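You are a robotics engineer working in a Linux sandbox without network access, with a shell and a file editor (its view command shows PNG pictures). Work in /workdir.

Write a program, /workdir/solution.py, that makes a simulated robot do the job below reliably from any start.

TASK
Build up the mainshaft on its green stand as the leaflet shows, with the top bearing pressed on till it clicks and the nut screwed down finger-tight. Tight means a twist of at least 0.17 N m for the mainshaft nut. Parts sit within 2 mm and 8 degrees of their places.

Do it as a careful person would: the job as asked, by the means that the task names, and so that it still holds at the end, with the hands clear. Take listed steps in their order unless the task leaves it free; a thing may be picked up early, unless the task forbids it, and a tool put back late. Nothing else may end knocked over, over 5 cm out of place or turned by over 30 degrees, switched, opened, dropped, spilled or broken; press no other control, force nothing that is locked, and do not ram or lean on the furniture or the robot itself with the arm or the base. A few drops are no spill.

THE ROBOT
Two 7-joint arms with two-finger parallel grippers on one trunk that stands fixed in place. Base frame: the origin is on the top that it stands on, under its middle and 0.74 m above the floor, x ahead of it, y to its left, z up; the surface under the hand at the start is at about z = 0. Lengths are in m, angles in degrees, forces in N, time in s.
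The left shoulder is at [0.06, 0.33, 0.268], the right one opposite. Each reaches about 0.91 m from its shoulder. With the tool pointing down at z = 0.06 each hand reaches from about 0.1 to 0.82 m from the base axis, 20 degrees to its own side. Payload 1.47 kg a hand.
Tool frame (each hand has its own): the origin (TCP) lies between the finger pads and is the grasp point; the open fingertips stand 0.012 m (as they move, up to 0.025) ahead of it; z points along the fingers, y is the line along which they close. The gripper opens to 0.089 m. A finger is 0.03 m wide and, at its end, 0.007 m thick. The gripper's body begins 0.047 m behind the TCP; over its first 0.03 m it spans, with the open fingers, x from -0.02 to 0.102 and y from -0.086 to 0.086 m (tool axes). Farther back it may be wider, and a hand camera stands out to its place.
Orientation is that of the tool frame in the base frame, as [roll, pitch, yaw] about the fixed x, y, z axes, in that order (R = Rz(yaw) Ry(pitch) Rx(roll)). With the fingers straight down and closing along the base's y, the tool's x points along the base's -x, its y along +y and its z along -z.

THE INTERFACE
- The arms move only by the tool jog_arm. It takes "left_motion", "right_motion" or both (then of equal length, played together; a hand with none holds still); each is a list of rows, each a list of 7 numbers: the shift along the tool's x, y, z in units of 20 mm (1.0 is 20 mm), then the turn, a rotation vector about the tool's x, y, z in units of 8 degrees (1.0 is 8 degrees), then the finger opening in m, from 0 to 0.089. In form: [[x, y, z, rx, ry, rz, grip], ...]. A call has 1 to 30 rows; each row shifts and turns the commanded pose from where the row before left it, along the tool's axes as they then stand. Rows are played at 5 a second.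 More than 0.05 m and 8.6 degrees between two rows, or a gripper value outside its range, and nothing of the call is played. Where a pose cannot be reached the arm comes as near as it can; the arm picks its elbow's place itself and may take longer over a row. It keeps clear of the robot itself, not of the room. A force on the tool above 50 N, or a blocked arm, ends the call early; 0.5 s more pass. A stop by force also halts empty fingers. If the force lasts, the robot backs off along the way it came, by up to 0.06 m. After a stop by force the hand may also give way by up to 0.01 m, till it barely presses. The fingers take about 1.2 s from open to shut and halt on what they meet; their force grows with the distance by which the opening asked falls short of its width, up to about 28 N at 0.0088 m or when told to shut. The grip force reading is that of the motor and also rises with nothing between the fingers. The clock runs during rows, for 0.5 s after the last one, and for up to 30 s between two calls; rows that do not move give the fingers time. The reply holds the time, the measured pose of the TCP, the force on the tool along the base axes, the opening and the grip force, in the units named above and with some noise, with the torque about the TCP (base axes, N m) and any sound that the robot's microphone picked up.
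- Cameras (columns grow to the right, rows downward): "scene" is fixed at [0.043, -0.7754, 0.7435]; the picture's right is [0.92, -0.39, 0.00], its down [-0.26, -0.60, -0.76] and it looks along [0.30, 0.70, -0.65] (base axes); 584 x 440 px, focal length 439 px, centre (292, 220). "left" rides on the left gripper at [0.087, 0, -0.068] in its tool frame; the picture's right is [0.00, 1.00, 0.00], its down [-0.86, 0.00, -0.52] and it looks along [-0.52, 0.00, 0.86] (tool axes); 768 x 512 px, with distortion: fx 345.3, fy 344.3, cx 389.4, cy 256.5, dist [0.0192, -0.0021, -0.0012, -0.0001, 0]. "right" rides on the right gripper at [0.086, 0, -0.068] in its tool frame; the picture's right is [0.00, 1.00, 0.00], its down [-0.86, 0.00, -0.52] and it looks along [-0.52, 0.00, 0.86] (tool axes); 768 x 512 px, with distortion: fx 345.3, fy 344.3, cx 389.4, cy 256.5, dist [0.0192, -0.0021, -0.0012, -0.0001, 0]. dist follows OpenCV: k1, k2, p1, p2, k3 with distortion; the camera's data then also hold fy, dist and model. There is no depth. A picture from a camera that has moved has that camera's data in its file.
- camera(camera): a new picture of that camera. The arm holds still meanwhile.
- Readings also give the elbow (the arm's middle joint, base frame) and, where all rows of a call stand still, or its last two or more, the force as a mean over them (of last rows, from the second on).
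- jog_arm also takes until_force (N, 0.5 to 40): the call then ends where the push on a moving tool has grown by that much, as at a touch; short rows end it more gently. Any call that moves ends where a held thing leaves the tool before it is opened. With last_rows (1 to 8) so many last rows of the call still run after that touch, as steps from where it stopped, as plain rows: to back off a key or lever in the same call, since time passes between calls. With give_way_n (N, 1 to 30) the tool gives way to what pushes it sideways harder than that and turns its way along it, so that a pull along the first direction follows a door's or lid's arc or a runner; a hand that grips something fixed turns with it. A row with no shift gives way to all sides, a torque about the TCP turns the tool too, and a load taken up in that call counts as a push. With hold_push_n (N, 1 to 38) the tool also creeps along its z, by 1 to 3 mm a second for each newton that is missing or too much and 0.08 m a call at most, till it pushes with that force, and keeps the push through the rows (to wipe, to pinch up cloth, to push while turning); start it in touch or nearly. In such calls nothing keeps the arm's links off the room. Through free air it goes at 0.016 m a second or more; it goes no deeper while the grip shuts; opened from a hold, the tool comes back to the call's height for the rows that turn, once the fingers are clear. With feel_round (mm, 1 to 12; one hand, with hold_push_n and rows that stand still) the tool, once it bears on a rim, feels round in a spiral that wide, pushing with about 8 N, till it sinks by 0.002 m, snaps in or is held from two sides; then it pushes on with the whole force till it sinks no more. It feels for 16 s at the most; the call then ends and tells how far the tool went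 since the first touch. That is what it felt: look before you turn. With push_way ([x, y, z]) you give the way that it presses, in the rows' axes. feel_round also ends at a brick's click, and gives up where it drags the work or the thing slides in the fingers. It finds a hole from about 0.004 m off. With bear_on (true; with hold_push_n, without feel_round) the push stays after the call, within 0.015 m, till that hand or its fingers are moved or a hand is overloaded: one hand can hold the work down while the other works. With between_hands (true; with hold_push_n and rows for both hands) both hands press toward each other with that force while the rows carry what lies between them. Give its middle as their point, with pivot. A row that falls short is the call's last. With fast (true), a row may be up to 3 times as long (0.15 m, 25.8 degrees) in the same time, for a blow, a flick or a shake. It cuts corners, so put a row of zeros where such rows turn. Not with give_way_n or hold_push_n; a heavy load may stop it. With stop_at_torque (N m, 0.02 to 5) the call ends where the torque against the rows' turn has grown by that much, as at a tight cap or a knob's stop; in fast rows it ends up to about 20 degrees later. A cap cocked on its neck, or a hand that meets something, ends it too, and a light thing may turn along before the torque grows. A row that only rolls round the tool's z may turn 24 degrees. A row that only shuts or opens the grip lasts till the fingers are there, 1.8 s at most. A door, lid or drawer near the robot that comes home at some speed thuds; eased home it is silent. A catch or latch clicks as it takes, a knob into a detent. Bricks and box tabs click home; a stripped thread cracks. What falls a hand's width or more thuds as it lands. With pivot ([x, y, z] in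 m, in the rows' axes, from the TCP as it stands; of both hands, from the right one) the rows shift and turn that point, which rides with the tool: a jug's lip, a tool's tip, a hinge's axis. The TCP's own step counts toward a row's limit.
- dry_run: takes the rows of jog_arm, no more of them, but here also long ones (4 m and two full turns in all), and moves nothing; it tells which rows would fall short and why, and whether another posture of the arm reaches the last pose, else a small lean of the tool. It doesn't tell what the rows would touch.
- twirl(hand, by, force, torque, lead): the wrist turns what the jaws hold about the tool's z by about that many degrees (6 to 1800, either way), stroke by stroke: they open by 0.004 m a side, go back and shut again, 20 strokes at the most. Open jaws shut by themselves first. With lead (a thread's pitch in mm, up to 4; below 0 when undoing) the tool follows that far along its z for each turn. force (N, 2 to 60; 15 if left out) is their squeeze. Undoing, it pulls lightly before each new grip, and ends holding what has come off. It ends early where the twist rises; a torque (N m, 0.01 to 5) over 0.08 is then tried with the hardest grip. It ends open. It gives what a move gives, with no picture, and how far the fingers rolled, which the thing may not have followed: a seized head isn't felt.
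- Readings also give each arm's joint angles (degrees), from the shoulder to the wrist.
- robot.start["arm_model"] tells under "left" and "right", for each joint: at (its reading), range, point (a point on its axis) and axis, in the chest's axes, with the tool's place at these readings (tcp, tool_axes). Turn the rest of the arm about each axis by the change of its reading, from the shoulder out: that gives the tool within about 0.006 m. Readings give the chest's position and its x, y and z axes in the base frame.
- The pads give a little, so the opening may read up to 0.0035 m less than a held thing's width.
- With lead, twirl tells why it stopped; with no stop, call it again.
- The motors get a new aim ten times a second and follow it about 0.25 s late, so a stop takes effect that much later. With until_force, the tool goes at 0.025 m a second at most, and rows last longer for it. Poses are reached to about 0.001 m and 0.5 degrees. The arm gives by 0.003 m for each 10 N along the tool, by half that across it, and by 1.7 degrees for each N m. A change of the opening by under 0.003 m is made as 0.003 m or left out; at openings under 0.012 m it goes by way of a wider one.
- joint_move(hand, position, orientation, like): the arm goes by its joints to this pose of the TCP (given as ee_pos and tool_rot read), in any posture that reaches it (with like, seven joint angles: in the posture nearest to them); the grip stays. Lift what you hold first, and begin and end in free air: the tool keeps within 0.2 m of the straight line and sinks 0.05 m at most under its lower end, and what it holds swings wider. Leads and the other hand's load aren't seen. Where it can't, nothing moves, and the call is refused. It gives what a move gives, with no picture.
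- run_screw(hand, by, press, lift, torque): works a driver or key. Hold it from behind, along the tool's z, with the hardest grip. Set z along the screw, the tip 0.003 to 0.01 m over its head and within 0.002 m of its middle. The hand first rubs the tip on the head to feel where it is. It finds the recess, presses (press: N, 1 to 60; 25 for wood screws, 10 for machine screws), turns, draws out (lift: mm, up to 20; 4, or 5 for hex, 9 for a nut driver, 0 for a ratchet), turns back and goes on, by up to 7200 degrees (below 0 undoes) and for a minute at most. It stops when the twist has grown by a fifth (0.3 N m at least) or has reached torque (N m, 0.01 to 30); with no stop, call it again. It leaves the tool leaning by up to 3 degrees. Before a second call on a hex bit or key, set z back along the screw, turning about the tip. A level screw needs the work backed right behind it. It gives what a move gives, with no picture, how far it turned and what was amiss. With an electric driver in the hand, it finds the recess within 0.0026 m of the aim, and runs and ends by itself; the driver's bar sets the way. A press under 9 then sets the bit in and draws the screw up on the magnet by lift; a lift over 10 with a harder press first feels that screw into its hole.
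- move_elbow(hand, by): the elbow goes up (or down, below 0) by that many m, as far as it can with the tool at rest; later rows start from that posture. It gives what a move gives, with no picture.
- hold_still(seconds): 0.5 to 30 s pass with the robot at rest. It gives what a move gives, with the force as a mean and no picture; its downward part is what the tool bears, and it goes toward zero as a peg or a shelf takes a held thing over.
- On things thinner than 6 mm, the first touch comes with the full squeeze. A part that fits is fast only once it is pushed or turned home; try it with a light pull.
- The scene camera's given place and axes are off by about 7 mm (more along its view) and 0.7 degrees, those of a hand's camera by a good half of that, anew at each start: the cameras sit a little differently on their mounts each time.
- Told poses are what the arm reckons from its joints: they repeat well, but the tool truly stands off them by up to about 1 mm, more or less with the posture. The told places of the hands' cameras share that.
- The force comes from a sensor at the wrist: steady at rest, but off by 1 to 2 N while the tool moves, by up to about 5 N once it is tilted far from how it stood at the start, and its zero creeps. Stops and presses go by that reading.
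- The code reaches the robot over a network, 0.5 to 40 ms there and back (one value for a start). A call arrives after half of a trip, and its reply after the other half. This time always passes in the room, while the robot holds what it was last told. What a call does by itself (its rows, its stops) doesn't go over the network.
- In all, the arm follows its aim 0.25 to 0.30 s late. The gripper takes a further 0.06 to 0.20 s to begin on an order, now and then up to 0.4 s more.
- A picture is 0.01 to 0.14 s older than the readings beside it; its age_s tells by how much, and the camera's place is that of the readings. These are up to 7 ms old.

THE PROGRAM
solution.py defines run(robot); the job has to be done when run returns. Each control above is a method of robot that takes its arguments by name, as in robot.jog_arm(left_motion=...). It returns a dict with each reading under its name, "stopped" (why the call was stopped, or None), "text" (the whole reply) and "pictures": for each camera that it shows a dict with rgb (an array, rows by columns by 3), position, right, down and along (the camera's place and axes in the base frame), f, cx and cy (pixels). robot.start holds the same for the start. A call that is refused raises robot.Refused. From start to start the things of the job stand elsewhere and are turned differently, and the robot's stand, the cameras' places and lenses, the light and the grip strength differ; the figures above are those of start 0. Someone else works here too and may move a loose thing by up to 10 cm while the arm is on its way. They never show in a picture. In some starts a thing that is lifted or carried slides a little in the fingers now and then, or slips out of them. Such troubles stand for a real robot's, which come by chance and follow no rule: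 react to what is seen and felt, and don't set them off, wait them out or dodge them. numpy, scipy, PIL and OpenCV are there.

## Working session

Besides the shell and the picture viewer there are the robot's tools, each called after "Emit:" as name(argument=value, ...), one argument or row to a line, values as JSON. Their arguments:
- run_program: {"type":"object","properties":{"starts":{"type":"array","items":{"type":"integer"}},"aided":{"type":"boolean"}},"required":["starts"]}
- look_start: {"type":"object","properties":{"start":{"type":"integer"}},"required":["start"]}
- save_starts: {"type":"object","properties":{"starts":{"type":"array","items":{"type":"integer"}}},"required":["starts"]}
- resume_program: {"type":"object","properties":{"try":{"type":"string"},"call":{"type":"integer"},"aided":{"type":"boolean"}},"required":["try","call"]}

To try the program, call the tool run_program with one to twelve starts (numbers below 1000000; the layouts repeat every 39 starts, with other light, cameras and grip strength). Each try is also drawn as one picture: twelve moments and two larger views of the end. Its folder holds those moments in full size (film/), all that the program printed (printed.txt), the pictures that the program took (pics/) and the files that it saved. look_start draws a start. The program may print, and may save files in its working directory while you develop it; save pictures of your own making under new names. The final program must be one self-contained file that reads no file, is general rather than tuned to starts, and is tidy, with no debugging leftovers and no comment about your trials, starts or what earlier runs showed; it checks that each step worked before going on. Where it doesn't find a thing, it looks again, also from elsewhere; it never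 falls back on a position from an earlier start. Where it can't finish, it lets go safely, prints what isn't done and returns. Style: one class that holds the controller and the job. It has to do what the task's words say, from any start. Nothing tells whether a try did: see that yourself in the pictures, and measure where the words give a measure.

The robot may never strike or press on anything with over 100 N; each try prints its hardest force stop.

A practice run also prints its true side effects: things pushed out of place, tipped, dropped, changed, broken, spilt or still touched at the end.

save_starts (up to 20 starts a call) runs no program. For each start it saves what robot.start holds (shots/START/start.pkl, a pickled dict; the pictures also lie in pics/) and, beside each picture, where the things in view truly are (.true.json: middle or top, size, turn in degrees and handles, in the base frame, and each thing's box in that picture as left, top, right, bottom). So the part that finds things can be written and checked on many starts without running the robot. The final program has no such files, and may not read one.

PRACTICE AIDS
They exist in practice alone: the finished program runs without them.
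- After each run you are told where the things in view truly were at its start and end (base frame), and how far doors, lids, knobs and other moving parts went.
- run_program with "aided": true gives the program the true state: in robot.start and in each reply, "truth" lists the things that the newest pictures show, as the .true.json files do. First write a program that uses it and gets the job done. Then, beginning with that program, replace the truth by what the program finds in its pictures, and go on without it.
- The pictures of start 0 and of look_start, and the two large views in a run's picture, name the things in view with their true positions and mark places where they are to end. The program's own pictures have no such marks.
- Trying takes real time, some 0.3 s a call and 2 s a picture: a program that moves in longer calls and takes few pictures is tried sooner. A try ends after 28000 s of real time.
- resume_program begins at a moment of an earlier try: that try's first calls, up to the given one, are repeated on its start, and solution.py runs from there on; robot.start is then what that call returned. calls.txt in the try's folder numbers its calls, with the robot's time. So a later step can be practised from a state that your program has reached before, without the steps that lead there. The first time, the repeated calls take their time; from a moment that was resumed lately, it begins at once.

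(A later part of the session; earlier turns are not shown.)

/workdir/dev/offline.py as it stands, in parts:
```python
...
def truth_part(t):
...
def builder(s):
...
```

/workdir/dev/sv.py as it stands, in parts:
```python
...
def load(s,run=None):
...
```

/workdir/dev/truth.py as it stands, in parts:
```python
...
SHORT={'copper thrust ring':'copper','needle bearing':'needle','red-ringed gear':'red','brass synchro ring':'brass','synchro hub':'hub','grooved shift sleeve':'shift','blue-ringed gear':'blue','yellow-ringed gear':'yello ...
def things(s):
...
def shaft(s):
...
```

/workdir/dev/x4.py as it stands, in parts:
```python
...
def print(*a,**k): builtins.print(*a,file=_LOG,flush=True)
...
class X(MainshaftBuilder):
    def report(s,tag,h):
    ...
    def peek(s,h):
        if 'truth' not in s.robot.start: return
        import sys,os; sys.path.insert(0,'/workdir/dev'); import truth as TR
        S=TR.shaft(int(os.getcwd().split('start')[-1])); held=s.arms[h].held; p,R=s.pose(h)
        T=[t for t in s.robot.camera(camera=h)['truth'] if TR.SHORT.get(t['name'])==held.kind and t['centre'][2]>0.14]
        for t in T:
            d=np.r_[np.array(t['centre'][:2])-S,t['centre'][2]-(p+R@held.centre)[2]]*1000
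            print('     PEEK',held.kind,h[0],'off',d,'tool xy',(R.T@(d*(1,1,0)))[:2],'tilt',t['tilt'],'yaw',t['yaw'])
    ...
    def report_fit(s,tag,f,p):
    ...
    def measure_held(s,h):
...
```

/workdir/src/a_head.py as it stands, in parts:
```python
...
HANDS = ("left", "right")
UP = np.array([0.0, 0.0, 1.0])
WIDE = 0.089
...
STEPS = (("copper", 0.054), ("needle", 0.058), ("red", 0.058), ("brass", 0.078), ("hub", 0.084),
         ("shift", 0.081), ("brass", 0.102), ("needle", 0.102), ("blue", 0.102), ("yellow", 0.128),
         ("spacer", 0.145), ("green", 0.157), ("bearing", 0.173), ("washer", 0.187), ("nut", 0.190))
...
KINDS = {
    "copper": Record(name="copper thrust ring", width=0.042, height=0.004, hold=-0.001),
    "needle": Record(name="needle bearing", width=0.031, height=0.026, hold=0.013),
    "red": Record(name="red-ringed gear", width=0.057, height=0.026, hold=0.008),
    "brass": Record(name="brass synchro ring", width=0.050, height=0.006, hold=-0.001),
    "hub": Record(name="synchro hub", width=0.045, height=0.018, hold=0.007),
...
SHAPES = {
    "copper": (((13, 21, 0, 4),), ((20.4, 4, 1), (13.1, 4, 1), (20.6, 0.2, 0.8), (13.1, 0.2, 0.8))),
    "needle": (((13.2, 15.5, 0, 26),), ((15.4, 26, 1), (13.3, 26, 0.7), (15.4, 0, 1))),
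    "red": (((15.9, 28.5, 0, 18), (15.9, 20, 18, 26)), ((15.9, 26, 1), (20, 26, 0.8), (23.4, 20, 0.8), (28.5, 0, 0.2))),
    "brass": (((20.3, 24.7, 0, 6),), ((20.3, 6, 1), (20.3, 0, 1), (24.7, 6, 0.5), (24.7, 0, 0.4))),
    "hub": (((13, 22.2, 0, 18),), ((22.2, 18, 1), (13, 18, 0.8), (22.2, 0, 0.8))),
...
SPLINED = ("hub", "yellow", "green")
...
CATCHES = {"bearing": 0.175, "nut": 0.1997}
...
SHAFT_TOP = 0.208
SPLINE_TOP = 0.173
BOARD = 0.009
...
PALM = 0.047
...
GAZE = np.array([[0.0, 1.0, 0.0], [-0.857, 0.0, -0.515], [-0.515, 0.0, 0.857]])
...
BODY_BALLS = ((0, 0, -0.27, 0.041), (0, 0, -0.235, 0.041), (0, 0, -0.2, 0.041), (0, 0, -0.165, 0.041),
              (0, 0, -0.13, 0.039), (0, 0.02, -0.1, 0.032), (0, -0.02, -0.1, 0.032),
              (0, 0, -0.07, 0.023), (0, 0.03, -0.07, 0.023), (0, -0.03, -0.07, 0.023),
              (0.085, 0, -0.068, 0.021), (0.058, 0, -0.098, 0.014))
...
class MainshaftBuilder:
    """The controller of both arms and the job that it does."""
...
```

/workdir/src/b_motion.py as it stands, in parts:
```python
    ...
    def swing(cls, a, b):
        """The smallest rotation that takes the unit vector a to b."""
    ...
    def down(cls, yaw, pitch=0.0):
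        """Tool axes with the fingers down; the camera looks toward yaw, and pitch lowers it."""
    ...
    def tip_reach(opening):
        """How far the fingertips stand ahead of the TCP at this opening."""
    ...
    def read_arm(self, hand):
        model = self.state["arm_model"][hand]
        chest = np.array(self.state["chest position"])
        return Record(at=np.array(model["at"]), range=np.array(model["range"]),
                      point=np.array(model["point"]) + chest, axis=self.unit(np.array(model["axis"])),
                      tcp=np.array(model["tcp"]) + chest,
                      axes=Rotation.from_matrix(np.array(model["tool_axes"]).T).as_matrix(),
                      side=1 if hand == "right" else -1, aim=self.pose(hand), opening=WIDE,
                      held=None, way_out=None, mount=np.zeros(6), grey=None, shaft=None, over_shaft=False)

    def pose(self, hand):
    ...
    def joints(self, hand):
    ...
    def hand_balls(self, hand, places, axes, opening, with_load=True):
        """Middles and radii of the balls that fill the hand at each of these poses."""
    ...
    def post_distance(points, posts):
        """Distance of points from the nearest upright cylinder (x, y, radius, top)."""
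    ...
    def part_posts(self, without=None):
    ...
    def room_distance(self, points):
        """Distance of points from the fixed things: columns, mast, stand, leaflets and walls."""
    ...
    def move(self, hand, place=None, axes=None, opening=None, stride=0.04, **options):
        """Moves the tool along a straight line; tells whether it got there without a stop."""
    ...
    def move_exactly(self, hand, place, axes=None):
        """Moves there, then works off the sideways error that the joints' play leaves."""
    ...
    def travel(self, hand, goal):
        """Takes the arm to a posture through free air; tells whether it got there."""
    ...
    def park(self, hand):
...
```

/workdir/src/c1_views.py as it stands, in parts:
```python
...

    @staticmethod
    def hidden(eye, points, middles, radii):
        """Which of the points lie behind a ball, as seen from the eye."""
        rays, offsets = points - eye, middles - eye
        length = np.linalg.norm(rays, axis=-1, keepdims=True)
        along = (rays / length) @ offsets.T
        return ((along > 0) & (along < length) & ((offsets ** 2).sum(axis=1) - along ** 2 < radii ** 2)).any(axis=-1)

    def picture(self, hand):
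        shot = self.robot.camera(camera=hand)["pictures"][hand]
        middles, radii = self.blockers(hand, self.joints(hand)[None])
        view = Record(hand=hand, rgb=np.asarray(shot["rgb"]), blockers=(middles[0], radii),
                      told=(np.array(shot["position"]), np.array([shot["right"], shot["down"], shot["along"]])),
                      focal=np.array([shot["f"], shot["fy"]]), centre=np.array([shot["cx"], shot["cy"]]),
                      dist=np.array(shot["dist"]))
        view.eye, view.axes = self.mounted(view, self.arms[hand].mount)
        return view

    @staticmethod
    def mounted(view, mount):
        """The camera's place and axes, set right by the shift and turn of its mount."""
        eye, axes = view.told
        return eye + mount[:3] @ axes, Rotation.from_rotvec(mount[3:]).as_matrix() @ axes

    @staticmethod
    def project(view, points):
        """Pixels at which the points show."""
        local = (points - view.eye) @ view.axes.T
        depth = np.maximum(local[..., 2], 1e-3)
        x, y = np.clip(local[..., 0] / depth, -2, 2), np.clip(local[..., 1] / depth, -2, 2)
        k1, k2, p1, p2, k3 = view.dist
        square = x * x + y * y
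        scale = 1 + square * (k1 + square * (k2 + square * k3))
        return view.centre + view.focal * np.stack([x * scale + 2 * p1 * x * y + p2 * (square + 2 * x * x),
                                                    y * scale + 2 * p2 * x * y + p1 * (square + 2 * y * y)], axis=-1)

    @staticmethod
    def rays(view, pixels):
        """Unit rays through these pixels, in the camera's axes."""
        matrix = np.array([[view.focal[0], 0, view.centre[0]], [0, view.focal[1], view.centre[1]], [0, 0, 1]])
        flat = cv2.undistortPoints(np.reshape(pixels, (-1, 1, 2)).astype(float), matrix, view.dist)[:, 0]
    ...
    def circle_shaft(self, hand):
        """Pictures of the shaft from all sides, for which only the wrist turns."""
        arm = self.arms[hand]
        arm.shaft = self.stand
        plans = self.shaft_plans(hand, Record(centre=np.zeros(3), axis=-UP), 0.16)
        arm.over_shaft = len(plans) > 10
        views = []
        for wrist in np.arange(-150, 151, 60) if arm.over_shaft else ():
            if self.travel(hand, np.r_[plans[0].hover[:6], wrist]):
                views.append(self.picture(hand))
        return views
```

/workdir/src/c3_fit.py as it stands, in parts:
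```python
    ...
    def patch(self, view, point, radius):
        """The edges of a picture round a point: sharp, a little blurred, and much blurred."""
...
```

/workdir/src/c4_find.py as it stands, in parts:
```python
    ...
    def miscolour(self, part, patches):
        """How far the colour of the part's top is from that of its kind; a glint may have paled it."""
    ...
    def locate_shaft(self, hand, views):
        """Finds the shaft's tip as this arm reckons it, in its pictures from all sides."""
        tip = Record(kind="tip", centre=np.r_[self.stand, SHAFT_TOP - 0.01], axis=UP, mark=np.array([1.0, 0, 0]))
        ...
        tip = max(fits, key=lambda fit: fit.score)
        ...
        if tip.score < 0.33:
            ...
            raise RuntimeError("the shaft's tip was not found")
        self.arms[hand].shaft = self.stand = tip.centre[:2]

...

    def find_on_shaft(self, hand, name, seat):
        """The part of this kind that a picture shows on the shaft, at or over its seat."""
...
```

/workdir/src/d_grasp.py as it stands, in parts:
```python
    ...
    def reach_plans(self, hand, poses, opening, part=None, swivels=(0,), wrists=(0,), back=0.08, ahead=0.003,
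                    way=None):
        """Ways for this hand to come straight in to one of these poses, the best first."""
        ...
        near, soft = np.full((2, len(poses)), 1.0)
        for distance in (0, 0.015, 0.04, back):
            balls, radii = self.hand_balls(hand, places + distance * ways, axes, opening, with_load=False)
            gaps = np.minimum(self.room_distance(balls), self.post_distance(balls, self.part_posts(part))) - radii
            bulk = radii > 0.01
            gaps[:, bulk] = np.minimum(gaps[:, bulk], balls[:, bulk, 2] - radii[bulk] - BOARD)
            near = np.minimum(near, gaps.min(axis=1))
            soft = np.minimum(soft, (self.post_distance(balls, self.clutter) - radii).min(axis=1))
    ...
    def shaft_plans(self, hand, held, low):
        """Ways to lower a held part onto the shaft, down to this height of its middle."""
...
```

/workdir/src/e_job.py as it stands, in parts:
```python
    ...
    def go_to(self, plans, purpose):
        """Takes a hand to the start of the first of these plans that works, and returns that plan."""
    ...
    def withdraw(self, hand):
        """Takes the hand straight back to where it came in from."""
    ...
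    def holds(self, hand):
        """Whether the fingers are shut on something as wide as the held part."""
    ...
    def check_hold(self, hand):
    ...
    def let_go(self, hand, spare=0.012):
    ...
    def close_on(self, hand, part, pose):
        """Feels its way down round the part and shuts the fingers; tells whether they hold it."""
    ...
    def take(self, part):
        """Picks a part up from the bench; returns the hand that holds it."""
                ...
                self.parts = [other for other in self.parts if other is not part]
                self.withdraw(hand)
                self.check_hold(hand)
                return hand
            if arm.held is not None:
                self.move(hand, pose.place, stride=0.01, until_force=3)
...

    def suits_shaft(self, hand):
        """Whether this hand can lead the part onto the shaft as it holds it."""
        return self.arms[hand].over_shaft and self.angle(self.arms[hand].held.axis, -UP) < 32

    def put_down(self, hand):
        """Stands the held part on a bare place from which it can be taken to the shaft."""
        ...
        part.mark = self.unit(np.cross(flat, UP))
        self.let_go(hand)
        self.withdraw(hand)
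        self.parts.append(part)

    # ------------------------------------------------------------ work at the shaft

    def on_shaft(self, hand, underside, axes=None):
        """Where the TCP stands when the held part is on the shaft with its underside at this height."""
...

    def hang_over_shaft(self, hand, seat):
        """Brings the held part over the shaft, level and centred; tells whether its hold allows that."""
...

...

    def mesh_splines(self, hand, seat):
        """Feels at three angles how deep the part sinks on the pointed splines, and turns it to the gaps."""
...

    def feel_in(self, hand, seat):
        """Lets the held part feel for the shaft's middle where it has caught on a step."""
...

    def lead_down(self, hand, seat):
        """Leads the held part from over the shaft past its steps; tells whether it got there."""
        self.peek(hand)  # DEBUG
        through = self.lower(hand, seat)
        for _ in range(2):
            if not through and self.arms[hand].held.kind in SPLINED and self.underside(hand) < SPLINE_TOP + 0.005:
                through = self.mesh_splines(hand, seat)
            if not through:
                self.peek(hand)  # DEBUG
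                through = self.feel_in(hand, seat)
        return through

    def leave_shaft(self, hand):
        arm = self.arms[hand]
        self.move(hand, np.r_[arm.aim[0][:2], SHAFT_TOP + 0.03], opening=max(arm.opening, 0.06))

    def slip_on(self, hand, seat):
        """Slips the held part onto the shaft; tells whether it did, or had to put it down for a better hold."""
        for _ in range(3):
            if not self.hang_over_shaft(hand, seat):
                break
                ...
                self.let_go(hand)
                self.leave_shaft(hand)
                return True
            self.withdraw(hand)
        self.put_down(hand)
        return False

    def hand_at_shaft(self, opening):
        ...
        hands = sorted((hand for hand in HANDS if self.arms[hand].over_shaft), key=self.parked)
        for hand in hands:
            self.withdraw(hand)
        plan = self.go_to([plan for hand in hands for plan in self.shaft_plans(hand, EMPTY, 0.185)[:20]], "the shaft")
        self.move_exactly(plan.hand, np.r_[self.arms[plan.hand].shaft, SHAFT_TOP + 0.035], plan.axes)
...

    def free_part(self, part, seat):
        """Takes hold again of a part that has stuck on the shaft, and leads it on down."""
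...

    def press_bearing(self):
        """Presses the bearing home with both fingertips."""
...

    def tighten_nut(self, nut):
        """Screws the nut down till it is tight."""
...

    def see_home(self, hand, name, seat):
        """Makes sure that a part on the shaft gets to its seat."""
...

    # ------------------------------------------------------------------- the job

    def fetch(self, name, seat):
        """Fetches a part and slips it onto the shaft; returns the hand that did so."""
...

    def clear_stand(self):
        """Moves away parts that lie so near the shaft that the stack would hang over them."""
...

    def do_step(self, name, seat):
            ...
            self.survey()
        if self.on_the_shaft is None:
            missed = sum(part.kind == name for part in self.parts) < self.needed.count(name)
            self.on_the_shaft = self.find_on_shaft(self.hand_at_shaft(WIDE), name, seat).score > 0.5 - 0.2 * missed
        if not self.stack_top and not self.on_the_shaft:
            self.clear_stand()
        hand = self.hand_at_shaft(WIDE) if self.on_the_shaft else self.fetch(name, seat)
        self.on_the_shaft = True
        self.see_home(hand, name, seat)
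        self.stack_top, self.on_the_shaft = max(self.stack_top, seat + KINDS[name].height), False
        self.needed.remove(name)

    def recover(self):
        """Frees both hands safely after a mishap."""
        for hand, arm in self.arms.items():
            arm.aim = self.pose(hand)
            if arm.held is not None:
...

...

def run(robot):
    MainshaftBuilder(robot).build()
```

View /workdir/m.png

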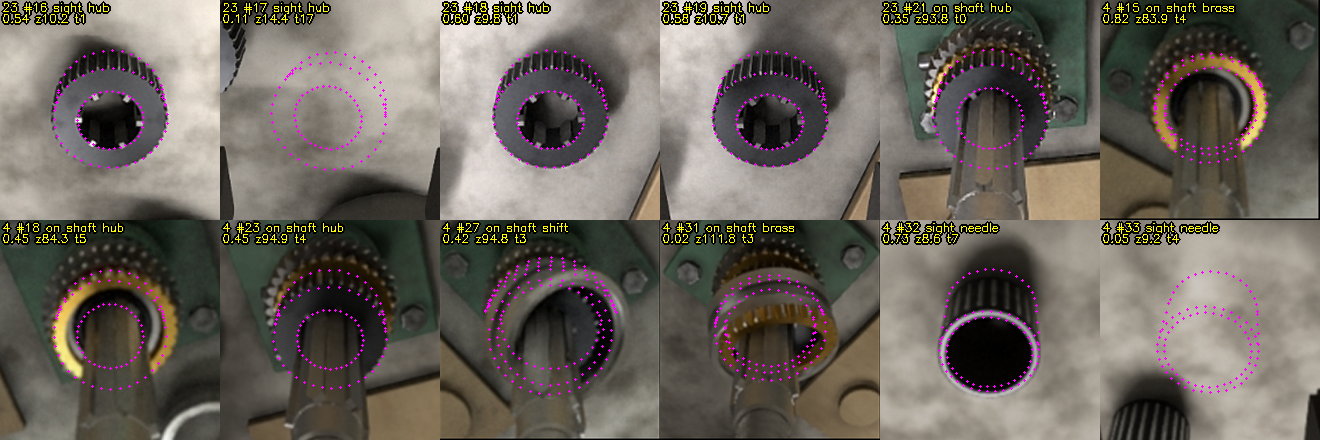

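```bash
cd /workdir; head -5 runs/022_start4/calls.txt | cut -c1-200; python - <<'EOF'
p='src/e_job.py'; s=open(p).read()
a=s.index("    def hang_over_shaft("); b=s.index("    def mesh_splines(")
s=s[:a]+'''    @staticmethod
    def deepest(held, seat):
        """The lowest height to which the palm lets a held part's underside go down the shaft."""
        lean, slope, depth = -held.axis[0], -held.axis[2], held.centre[2] + PALM
        if depth * lean - (0.02 + held.centre[0]) * slope > 0.016:
            return seat - 0.002
        room = min((depth - 0.008 * abs(lean)) / slope - 0.004, 0.07)
        return max(seat - 0.002, SHAFT_TOP - room - KINDS[held.kind].height / 2)

    def hang_over_shaft(self, hand, seat):
        """Brings the held part over the shaft, level and centred; tells whether its hold allows that."""
        arm, held = self.arms[hand], self.arms[hand].held
        for _ in range(3):
            low = self.deepest(held, seat) + KINDS[held.kind].height / 2
            plans = self.shaft_plans(hand, held, low) if arm.over_shaft and -0.8 < held.axis[0] < 0.53 else []
            if not plans:
                return False
            self.go_to(plans, "the shaft")
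            centre, axis = held.centre, held.axis
            self.measure_held(hand)
            if np.linalg.norm(held.centre - centre) < 0.005 and self.angle(held.axis, axis) < 5:
                break
        axes = self.swing(arm.aim[1] @ held.axis, UP) @ arm.aim[1]
        self.move_exactly(hand, self.on_shaft(hand, SHAFT_TOP + 0.004, axes), axes)
        self.check_hold(hand)
        return True

    def centre_by_touch(self, hand):
        """Touches the shaft's thread with four sides of the held part's bore, and takes the middle."""
        arm, held = self.arms[hand], self.arms[hand].held
        play = min(ring[0] for ring in SHAPES[held.kind][0]) / 1000 - 0.008 - 0.0015 * (held.kind in SPLINED)
        if play < 0.002:
            return True
        if not self.move(hand, self.on_shaft(hand, 0.191), stride=0.005, until_force=4):
            return False
        across = arm.aim[1][:, 1]
        for way in (np.cross(across, UP), across):
            middle, touches = self.on_shaft(hand, 0.191), []
            for side in (way, -way):
                self.move(hand, middle + max(play - 0.003, 0) * side, stride=0.01)
                if self.move(hand, middle + (play + 0.005) * side, stride=0.0008, until_force=2.5):
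                    return False
                self.check_hold(hand)
                touches.append((self.pose(hand)[0] - middle) @ way)
                self.report("gauge %.2f" % (touches[-1] * 1000), hand)  # DEBUG
            print("    GAUGE %s %s shift %.2f play %.2f/%.2f" % (held.kind, hand, 500 * sum(touches), 500 * (touches[0] - touches[1]), play * 1000))  # DEBUG
            arm.shaft = arm.shaft + 0.4 * np.mean(touches) * way[:2]
            held.centre = held.centre - 0.6 * np.mean(touches) * (arm.aim[1].T @ way)
        self.move(hand, self.on_shaft(hand, 0.191), stride=0.01)
        return True

    def lower(self, hand, seat):
        """Lowers the held part as far as the palm allows, or till it touches; tells whether it is past all steps."""
        held = self.arms[hand].held
        deepest = self.deepest(held, seat)
        self.move(hand, self.on_shaft(hand, deepest), stride=0.0025, until_force=4)
        self.report(f"lower {deepest*1000:.1f} -> {self.underside(hand)*1000:.1f}", hand)  # DEBUG
        self.check_hold(hand)
        if deepest < 0.12:
            return self.underside(hand) < seat + 0.006
        return self.underside(hand) < max(CATCHES.get(held.kind, seat), SPLINE_TOP - 0.012) + 0.004

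'''+s[b:]
s=s.replace('''    def suits_shaft(self, hand):
        """Whether this hand can lead the part onto the shaft as it holds it."""
        return self.arms[hand].over_shaft and self.angle(self.arms[hand].held.axis, -UP) < 32

''','')
a=s.index("    def lead_down("); b=s.index("    def leave_shaft(")
s=s[:a]+'''    def lead_down(self, hand, seat):
        """Leads the held part from over the shaft past its steps; tells whether it got there."""
        name = self.arms[hand].held.kind
        if not self.centre_by_touch(hand):
            return False
        if seat <= SPLINE_TOP:
            self.move_exactly(hand, self.on_shaft(hand, 0.19 if name == "bearing" else SPLINE_TOP + 0.003))
        self.peek(hand)  # DEBUG
        through = self.lower(hand, seat)
        for _ in range(2):
            if not through and name in SPLINED and self.underside(hand) < SPLINE_TOP + 0.005:
                through = self.mesh_splines(hand, seat)
            if not through:
                through = self.feel_in(hand, seat)
        if through and SHAPES[name][0][0][0] > 15:
            self.move_exactly(hand, self.on_shaft(hand, self.underside(hand)))
            self.peek(hand)  # DEBUG
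        return through

'''+s[b:]
a=s.index("    def free_part("); b=s.index("    def press_bearing(")
s=s[:a]+'''    def take_off(self, part):
        """Takes hold of a part that has stuck on the shaft and lifts it off; returns the hand, or None."""
        kind, done = KINDS[part.kind], STEPS[:len(STEPS) - len(self.needed)]
        floor = max([0.054] + [seat + KINDS[name].height for name, seat in done if KINDS[name].width > kind.width - 0.003])
        corner = max(part.centre[2] - min(kind.height / 2, 0.007), floor + 0.0015)
        opening, poses = min(kind.width + 0.026, WIDE), []
        for yaw in range(0, 360, 15):
            for pitch in (0, 38, 46):
                axes = self.down(yaw, pitch)
                place = np.r_[part.centre[:2], corner] - axes @ (0.007 * (pitch > 0), 0, self.tip_reach(kind.width))
                poses.append(Record(place=place + 0.008 * axes[2, 0] * -UP, axes=axes,
                                    cost=pitch / 60 + 2 * abs(axes[:, 1] @ part.axis)))
        back = SHAFT_TOP + 0.03 - part.centre[2] + kind.height / 2
        plans = [plan for hand in HANDS if self.arms[hand].over_shaft
                 for plan in self.reach_plans(hand, poses, opening, swivels=(0, -30, 30), wrists=(0, -70, 70), way=UP, back=back)]
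        plan = self.go_to(sorted(plans, key=lambda plan: plan.cost), f"the {kind.name} on the shaft")
        hand, arm = plan.hand, self.arms[plan.hand]
        print("take off", hand, (plan.axes @ GAZE[2]).round(2), round(plan.cost, 2), plan.hover.round())  # DEBUG
        self.move(hand, opening=opening)
        if self.close_on(hand, part, plan) and self.move(hand, arm.way_out[0], stride=0.005, until_force=12) and self.holds(hand):
            self.on_the_shaft = False
            return hand
        if arm.held is not None:
            self.let_go(hand)
        self.withdraw(hand)
        return None

'''+s[b:]
a=s.index("    def see_home("); b=s.index("    # ------------------------------------------------------------------- the job")
s=s[:a]+'''    def see_home(self, name, seat):
        """Makes sure that the part on the shaft has got to its seat; else takes it off and tries anew."""
        part = self.find_on_shaft(name, seat)
        if not self.sits(part, CATCHES.get(name, seat)):
            hand = self.take_off(part)
            if hand is not None:
                self.slip_on(hand, seat)
            return False
        if name in CATCHES:
            self.press_bearing() if name == "bearing" else self.tighten_nut(part)
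            if not self.sits(self.find_on_shaft(name, seat), seat):
                raise RuntimeError(f"the {KINDS[name].name} is not down on its seat")
        return True

'''+s[b:]
a=s.index("    def fetch("); b=s.index("    def clear_stand(")
s=s[:a]+'''    def fetch(self, name):
        """Picks up a part of this kind; returns the hand that holds it."""
        found = [part for part in self.parts if part.kind == name]
        if not found:
            raise RuntimeError(f"the {KINDS[name].name} was not found")
        return self.take(max(found, key=lambda part: part.score))

'''+s[b:]
a=s.index("        if self.on_the_shaft is None:"); b=s.index("    def recover(")
s=s[:a]+'''        if self.on_the_shaft is None:
            missed = sum(part.kind == name for part in self.parts) < self.needed.count(name)
            self.on_the_shaft = bool(self.find_on_shaft(name, seat).score > (0.25 if missed else 0.55))
        if not self.stack_top and not self.on_the_shaft:
            self.clear_stand()
        for _ in range(6):
            if not self.on_the_shaft:
                self.slip_on(self.fetch(name), seat)
            if self.on_the_shaft and self.see_home(name, seat):
                self.stack_top, self.on_the_shaft = max(self.stack_top, seat + KINDS[name].height), False
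                self.needed.remove(name)
                return
        raise RuntimeError(f"the {KINDS[name].name} does not go onto its seat")

'''+s[b:]
s=s.replace('''        """Slips the held part onto the shaft; tells whether it did, or had to put it down for a better hold."""''','''        """Slips the held part onto the shaft, or else puts it down for a better hold."""''')
s=s.replace('''                self.let_go(hand)
                self.leave_shaft(hand)
                return True
            self.withdraw(hand)
        self.put_down(hand)
        return False
''','''                self.on_the_shaft = True
                self.let_go(hand)
                self.withdraw(hand)
                return
            self.withdraw(hand)
        self.put_down(hand)
''')
s=s.replace('''    def leave_shaft(self, hand):
        arm = self.arms[hand]
        self.move(hand, np.r_[arm.aim[0][:2], SHAFT_TOP + 0.03], opening=max(arm.opening, 0.06))

''','')
s=s.replace('''        self.leave_shaft(hand)
        if "snap" not in self.sounds:
            raise RuntimeError("the bearing did not click home")
        return hand
''','''        self.withdraw(hand)
        if "snap" not in self.sounds:
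            raise RuntimeError("the bearing did not click home")
''')
s=s.replace('''        self.leave_shaft(hand)
        if not tight:
            raise RuntimeError("the nut did not come tight")
        return hand
''','''        self.withdraw(hand)
        if not tight:
            raise RuntimeError("the nut did not come tight")
''')
s=s.replace('''        for hand in hands:
            self.withdraw(hand)
        plan = self.go_to([plan for hand in hands''','''        plan = self.go_to([plan for hand in hands''')
open(p,'w').write(s)

p='src/c4_find.py'; s=open(p).read()
a=s.index("    def find_on_shaft(")
s=s[:a]+'''    def shaft_views(self):
        """Two pictures of the shaft from different sides."""
        hand = min((hand for hand in HANDS if self.arms[hand].over_shaft), key=self.parked)
        arm, views = self.arms[hand], []
        self.park(HANDS[hand == "left"])
        wrist = np.clip(self.joints(hand)[6], -150, 150) + self.random.uniform(-10, 10)
        for angle in wrist - np.sign(wrist) * np.array([0, 130, 65]):
            if len(views) < 2 and self.travel(hand, np.r_[arm.watch[:6], angle]):
                views.append(self.picture(hand))
        if not views:
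            raise RuntimeError("the shaft cannot be looked at")
        heights = np.arange(0.06, SHAFT_TOP - 0.005, 0.004)
        for view in views:
            view.blockers = np.array([(*arm.tip, z) for z in heights]), np.where(heights < SPLINE_TOP, 0.012, 0.0075)
        return views

    def find_on_shaft(self, name, seat):
        """The part of this kind as it is seen on the shaft, at its seat or stuck above it."""
        kind, views, fits = KINDS[name], self.shaft_views(), []
        tip = self.arms[views[0].hand].tip
        play = SHAPES[name][0][0][0] / 1000 - 0.012
        starts = [(seat, 0.0006, 0.03)] + [(z, 0.001, 0.06) for z in np.arange(seat + 0.004, SHAFT_TOP + 0.004, 0.007)]
        starts += [(seat + rise, play / 2, 0.25) for rise in np.arange(0.003, 0.032, 0.002) if play > 0.002]
        for underside, shift, lean in starts:
            part = Record(kind=name, centre=np.r_[tip, underside + kind.height / 2], axis=UP, mark=np.array([1.0, 0, 0]))
            patches = [self.patch(view, part.centre, 0.045) for view in views]
            fit = self.fit(part, patches, (shift, shift, 0.003, lean, lean, 0.3), rounds=7, tries=100 + round(600 * lean))
            fit.score -= self.miscolour(fit, patches) + 100 * max(seat + kind.height / 2 - 0.003 - fit.centre[2], 0)
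            fit.aside = np.linalg.norm(fit.centre[:2] - tip)
            fits.append(fit)
        self.dbg = fits  # DEBUG
        best = max(fits, key=lambda fit: fit.score + 0.04 * (fit is fits[0]))
        for view in views: self.report_fit("on shaft %.1f %.1f/%.2f" % (1000 * (best.centre[2] - kind.height / 2 - seat), 1000 * best.aside, fits[0].score), best, self.patch(view, best.centre, 0.04))  # DEBUG
        return best

    def sits(self, part, height):
        """Whether a part on the shaft is level and centred, with its underside no higher than this."""
        return (part.centre[2] - KINDS[part.kind].height / 2 < height + 0.0028 and part.aside < 0.0025
                and self.angle(part.axis, UP) < 7)
'''
s=s.replace("self.arms[hand].shaft = self.stand = tip.centre[:2]","self.arms[hand].shaft = self.arms[hand].tip = self.stand = tip.centre[:2]")
open(p,'w').write(s)
p='src/c1_views.py'; s=open(p).read()
s=s.replace('''        arm.over_shaft = len(plans) > 10
        views = []
        for wrist in np.arange(-150, 151, 60) if arm.over_shaft else ():
            if self.travel(hand, np.r_[plans[0].hover[:6], wrist]):
                views.append(self.picture(hand))
        return views''','''        arm.watch, views = plans[0].hover if len(plans) > 10 else None, []
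        for wrist in np.arange(-150, 151, 60) if arm.watch is not None else ():
            if self.travel(hand, np.r_[arm.watch[:6], wrist]):
                views.append(self.picture(hand))
        return views''')
open(p,'w').write(s)
p='src/c4_find.py'; s=open(p).read()
s=s.replace("self.arms[hand].shaft = self.arms[hand].tip = self.stand = tip.centre[:2]","self.arms[hand].shaft = self.arms[hand].tip = self.stand = tip.centre[:2]\n        self.arms[hand].over_shaft = True")
open(p,'w').write(s)
p='src/b_motion.py'; s=open(p).read()
s=s.replace("grey=None, shaft=None, over_shaft=False)","grey=None,\n                      over_shaft=False, watch=None, tip=None, shaft=None)")
open(p,'w').write(s)
p='src/d_grasp.py'; s=open(p).read()
s=s.replace('''        for distance in (0, 0.015, 0.04, back):
            balls, radii = self.hand_balls(hand, places + distance * ways, axes, opening, with_load=False)
            gaps = np.minimum(self.room_distance(balls), self.post_distance(balls, self.part_posts(part))) - radii
            bulk = radii > 0.01
            gaps[:, bulk] = np.minimum(gaps[:, bulk], balls[:, bulk, 2] - radii[bulk] - BOARD)
''','''        for distance in (0, 0.015, 0.04, back / 2, back) + (-ahead / 2, -ahead) * bool(ahead > 0.09):
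            balls, radii = self.hand_balls(hand, places + distance * ways, axes, opening, with_load=False)
            gaps = np.minimum(self.room_distance(balls), self.post_distance(balls, self.part_posts(part))) - radii
            bulk = radii > 0.01
            gaps[:, bulk] = np.minimum(gaps[:, bulk], balls[:, bulk, 2] - radii[bulk] - BOARD)
            if distance < 0 or (way is not None and part is not None):
                gaps[:, len(BODY_BALLS):] = 1
''')
open(p,'w').write(s)
p='src/e_job.py'; s=open(p).read()
s=s.replace("self.reach_plans(hand, poses, opening, swivels=(0, -30, 30), wrists=(0, -70, 70), way=UP, back=back)]","self.reach_plans(hand, poses, opening, part, (0, -30, 30), (0, -70, 70), back, way=UP)]")
open(p,'w').write(s)

p='dev/x4.py'; s=open(p).read()
s=s.replace("def run(robot):\n    x=X(robot); x.fits=[]; x.surveys=[]; t0=time.time()","""    def checkpoint(s,tag):
        d={k:v for k,v in vars(s).items() if k not in('robot','views','fits','surveys','dbg','state')}
        d['arms']={h:dict(vars(a),held=a.held and vars(a.held)) for h,a in s.arms.items()}; d['parts']=[vars(p) for p in s.parts]; d['boards']=[vars(p) for p in s.boards]
        pickle.dump(d,open('ck_%07.1f_%s.pkl'%(s.state['time'],tag),'wb'))
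    def do_step(s,name,seat):
        s.checkpoint('step_'+name); return MainshaftBuilder.do_step(s,name,seat)
    def lead_down(s,h,seat):
        s.checkpoint('lead_'+s.arms[h].held.kind); return MainshaftBuilder.lead_down(s,h,seat)
def restore(robot,f,cls=None):
    x=(cls or X).__new__(cls or X); d=pickle.load(open(f,'rb')); vars(x).update(d); x.robot=robot; x.state=robot.start; x.views=[]; x.fits=[]; x.surveys=[]
    x.arms={h:Record(**dict(a,held=a['held'] and Record(**a['held']))) for h,a in d['arms'].items()}; x.parts=[Record(**p) for p in d['parts']]; x.boards=[Record(**p) for p in d['boards']]
    return x
def run(robot):
    x=X(robot); x.fits=[]; x.surveys=[]; t0=time.time()""")
s=s.replace("t['centre'][2]>0.14]","t['centre'][2]>0.06 and abs(t['centre'][2]-p[2])<0.05]")
open(p,'w').write(s)
EOF
python dev/mk.py x4
cat > /tmp/a.py <<'EOF'
import sys; sys.path.insert(0,'/workdir/dev')
from offline import *
np.set_printoptions(suppress=True,precision=2,linewidth=220)
class Stop(Exception): pass
seen=set()
for s in range(39):
    S=shaft(s)
    if tuple(S.round(2)) in seen: continue
    seen.add(tuple(S.round(2)))
    b=builder(s); b.stand=S; out=[]
    b.parts=[truth_part(t) for t in things(s) if t['name'] in SHORT]
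    for h in HANDS:
        b.arms[h].shaft=S; b.arms[h].over_shaft=len(b.shaft_plans(h,Record(centre=np.zeros(3),axis=-UP),0.16))>10
    for i,z in ((2,.097),(3,.084),(5,.104),(6,.11),(4,.182)):
        b.needed=[n for n,_ in STEPS[i:]]; b.stack_top=max(q+KINDS[n].height for n,q in STEPS[:i])
        def go(plans,why):
            out.append('%s %d %.2f'%(STEPS[i][0],len(plans),plans[0].cost if plans else -1))
            if plans:
                p=plans[0]; held=Record(kind=STEPS[i][0],centre=p.axes.T@(np.r_[S,z]-p.place),axis=p.axes.T@UP); low=b.deepest(held,STEPS[i][1])
                out[-1]+='/%.3f:%d'%(low,len(b.shaft_plans(p.hand,held,low+KINDS[held.kind].height/2)))
            raise Stop
        b.go_to=go
        try: b.take_off(Record(kind=STEPS[i][0],centre=np.r_[S,z],axis=UP))
        except Stop: pass
    print(s,S,[b.arms[h].over_shaft for h in HANDS],out)
EOF
python /tmp/a.py
```

```text
1 1.8 s joint_move
2 1.8 s camera
3 4.2 s joint_move
4 5.8 s joint_move
5 7.0 s joint_move
1655 lines
0 [0.28 0.  ] [True, True] ['red 830 1.10/0.056:16', 'brass 830 1.09/0.076:16', 'shift 830 1.09/0.079:17', 'brass 838 1.03/0.100:18', 'hub 1248 0.01/0.140:17']
2 [0.28 0.1 ] [True, True] ['red 687 0.96/0.056:15', 'brass 680 0.95/0.076:15', 'shift 687 0.95/0.079:15', 'brass 681 0.89/0.100:15', 'hub 1118 0.01/0.140:17']
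3 [ 0.28 -0.1 ] [True, True] ['red 687 0.96/0.056:15', 'brass 680 0.95/0.076:15', 'shift 689 0.95/0.079:15', 'brass 681 0.89/0.100:15', 'hub 1118 0.01/0.140:17']
5 [ 0.23 -0.05] [True, True] ['red 748 0.97/0.056:15', 'brass 739 0.96/0.076:15', 'shift 743 0.96/0.079:15', 'brass 728 0.90/0.100:15', 'hub 1164 0.01/0.140:17']
9 [ 0.23 -0.35] [False, True] ['red 249 0.82/0.056:11', 'brass 252 0.82/0.076:11', 'shift 249 0.82/0.079:11', 'brass 252 0.78/0.100:11', 'hub 462 0.03/0.140:17']
10 [0.28 0.05] [True, True] ['red 780 1.03/0.056:15', 'brass 777 1.02/0.076:16', 'shift 779 1.02/0.079:16', 'brass 795 0.97/0.100:16', 'hub 1204 0.00/0.140:17']
22 [ 0.28 -0.2 ] [True, True] ['red 498 0.85/0.056:12', 'brass 496 0.84/0.076:12', 'shift 498 0.84/0.079:12', 'brass 499 0.78/0.100:12', 'hub 930 0.01/0.140:18']
23 [ 0.28 -0.05] [True, True] ['red 780 1.03/0.056:15', 'brass 777 1.02/0.076:16', 'shift 779 1.02/0.079:16', 'brass 795 0.97/0.100:16', 'hub 1205 0.00/0.140:17']
26 [0.23 0.05] [True, True] ['red 748 0.97/0.056:15', 'brass 739 0.96/0.076:15', 'shift 743 0.96/0.079:15', 'brass 728 0.90/0.100:15', 'hub 1164 0.01/0.140:17']
28 [ 0.23 -0.25] [False, True] ['red 264 0.82/0.056:12', 'brass 264 0.81/0.076:12', 'shift 261 0.82/0.079:12', 'brass 267 0.78/0.100:11', 'hub 493 0.02/0.140:17']
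33 [ 0.28 -0.4 ] [False, True] ['red 295 0.83/0.056:12', 'brass 295 0.81/0.076:12', 'shift 297 0.82/0.079:12', 'brass 300 0.77/0.100:13', 'hub 532 0.01/0.140:17']
```

```bash
cd /workdir && ls && wc -l src/*.py && ls runs | tail -5 && cat dev/mk.py && cat dev/lg.sh
```

```text
dev
m.png
m2.png
mont.py
o0.txt
o1.txt
p.txt
pics
runs
shots
solution.py
src
start0
t.py
t2.py
t_list.py
  126 src/a_head.py
  319 src/b_motion.py
  163 src/c1_views.py
   76 src/c2_calib.py
  109 src/c3_fit.py
  269 src/c4_find.py
  113 src/d_grasp.py
  421 src/e_job.py
 1596 total
019_start11
020_start11
021_start23
022_start23
022_start4
import sys,os,re
src=''.join(open(f'/workdir/src/{f}').read() for f in sorted(os.listdir('/workdir/src')) if f.endswith('.py'))
if sys.argv[1]=='final':
    src=''.join(l for l in src.splitlines(True) if '# DEBUG' not in l)
else:
    src=src.replace('\ndef run(robot)','\ndef plain_run(robot)')+open(f'/workdir/dev/{sys.argv[1]}.py').read()
compile(src,'solution.py','exec')
open('/workdir/solution.py','w').write(src); print(len(src.splitlines()),'lines')
grep -v -e ' sight ' -e '^plan' -e closed -e 'STOP.*sank' -e '#.* held' $1 | sed 's/stopped in row . (.* hand): //; s/; the commanded pose is now the measured one//; s/it sank and bears again, or is held from two sides/SANK/; s/np.float64//g; s/the .* tool went since the first touch//' | cut -c1-${2:-170}
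```

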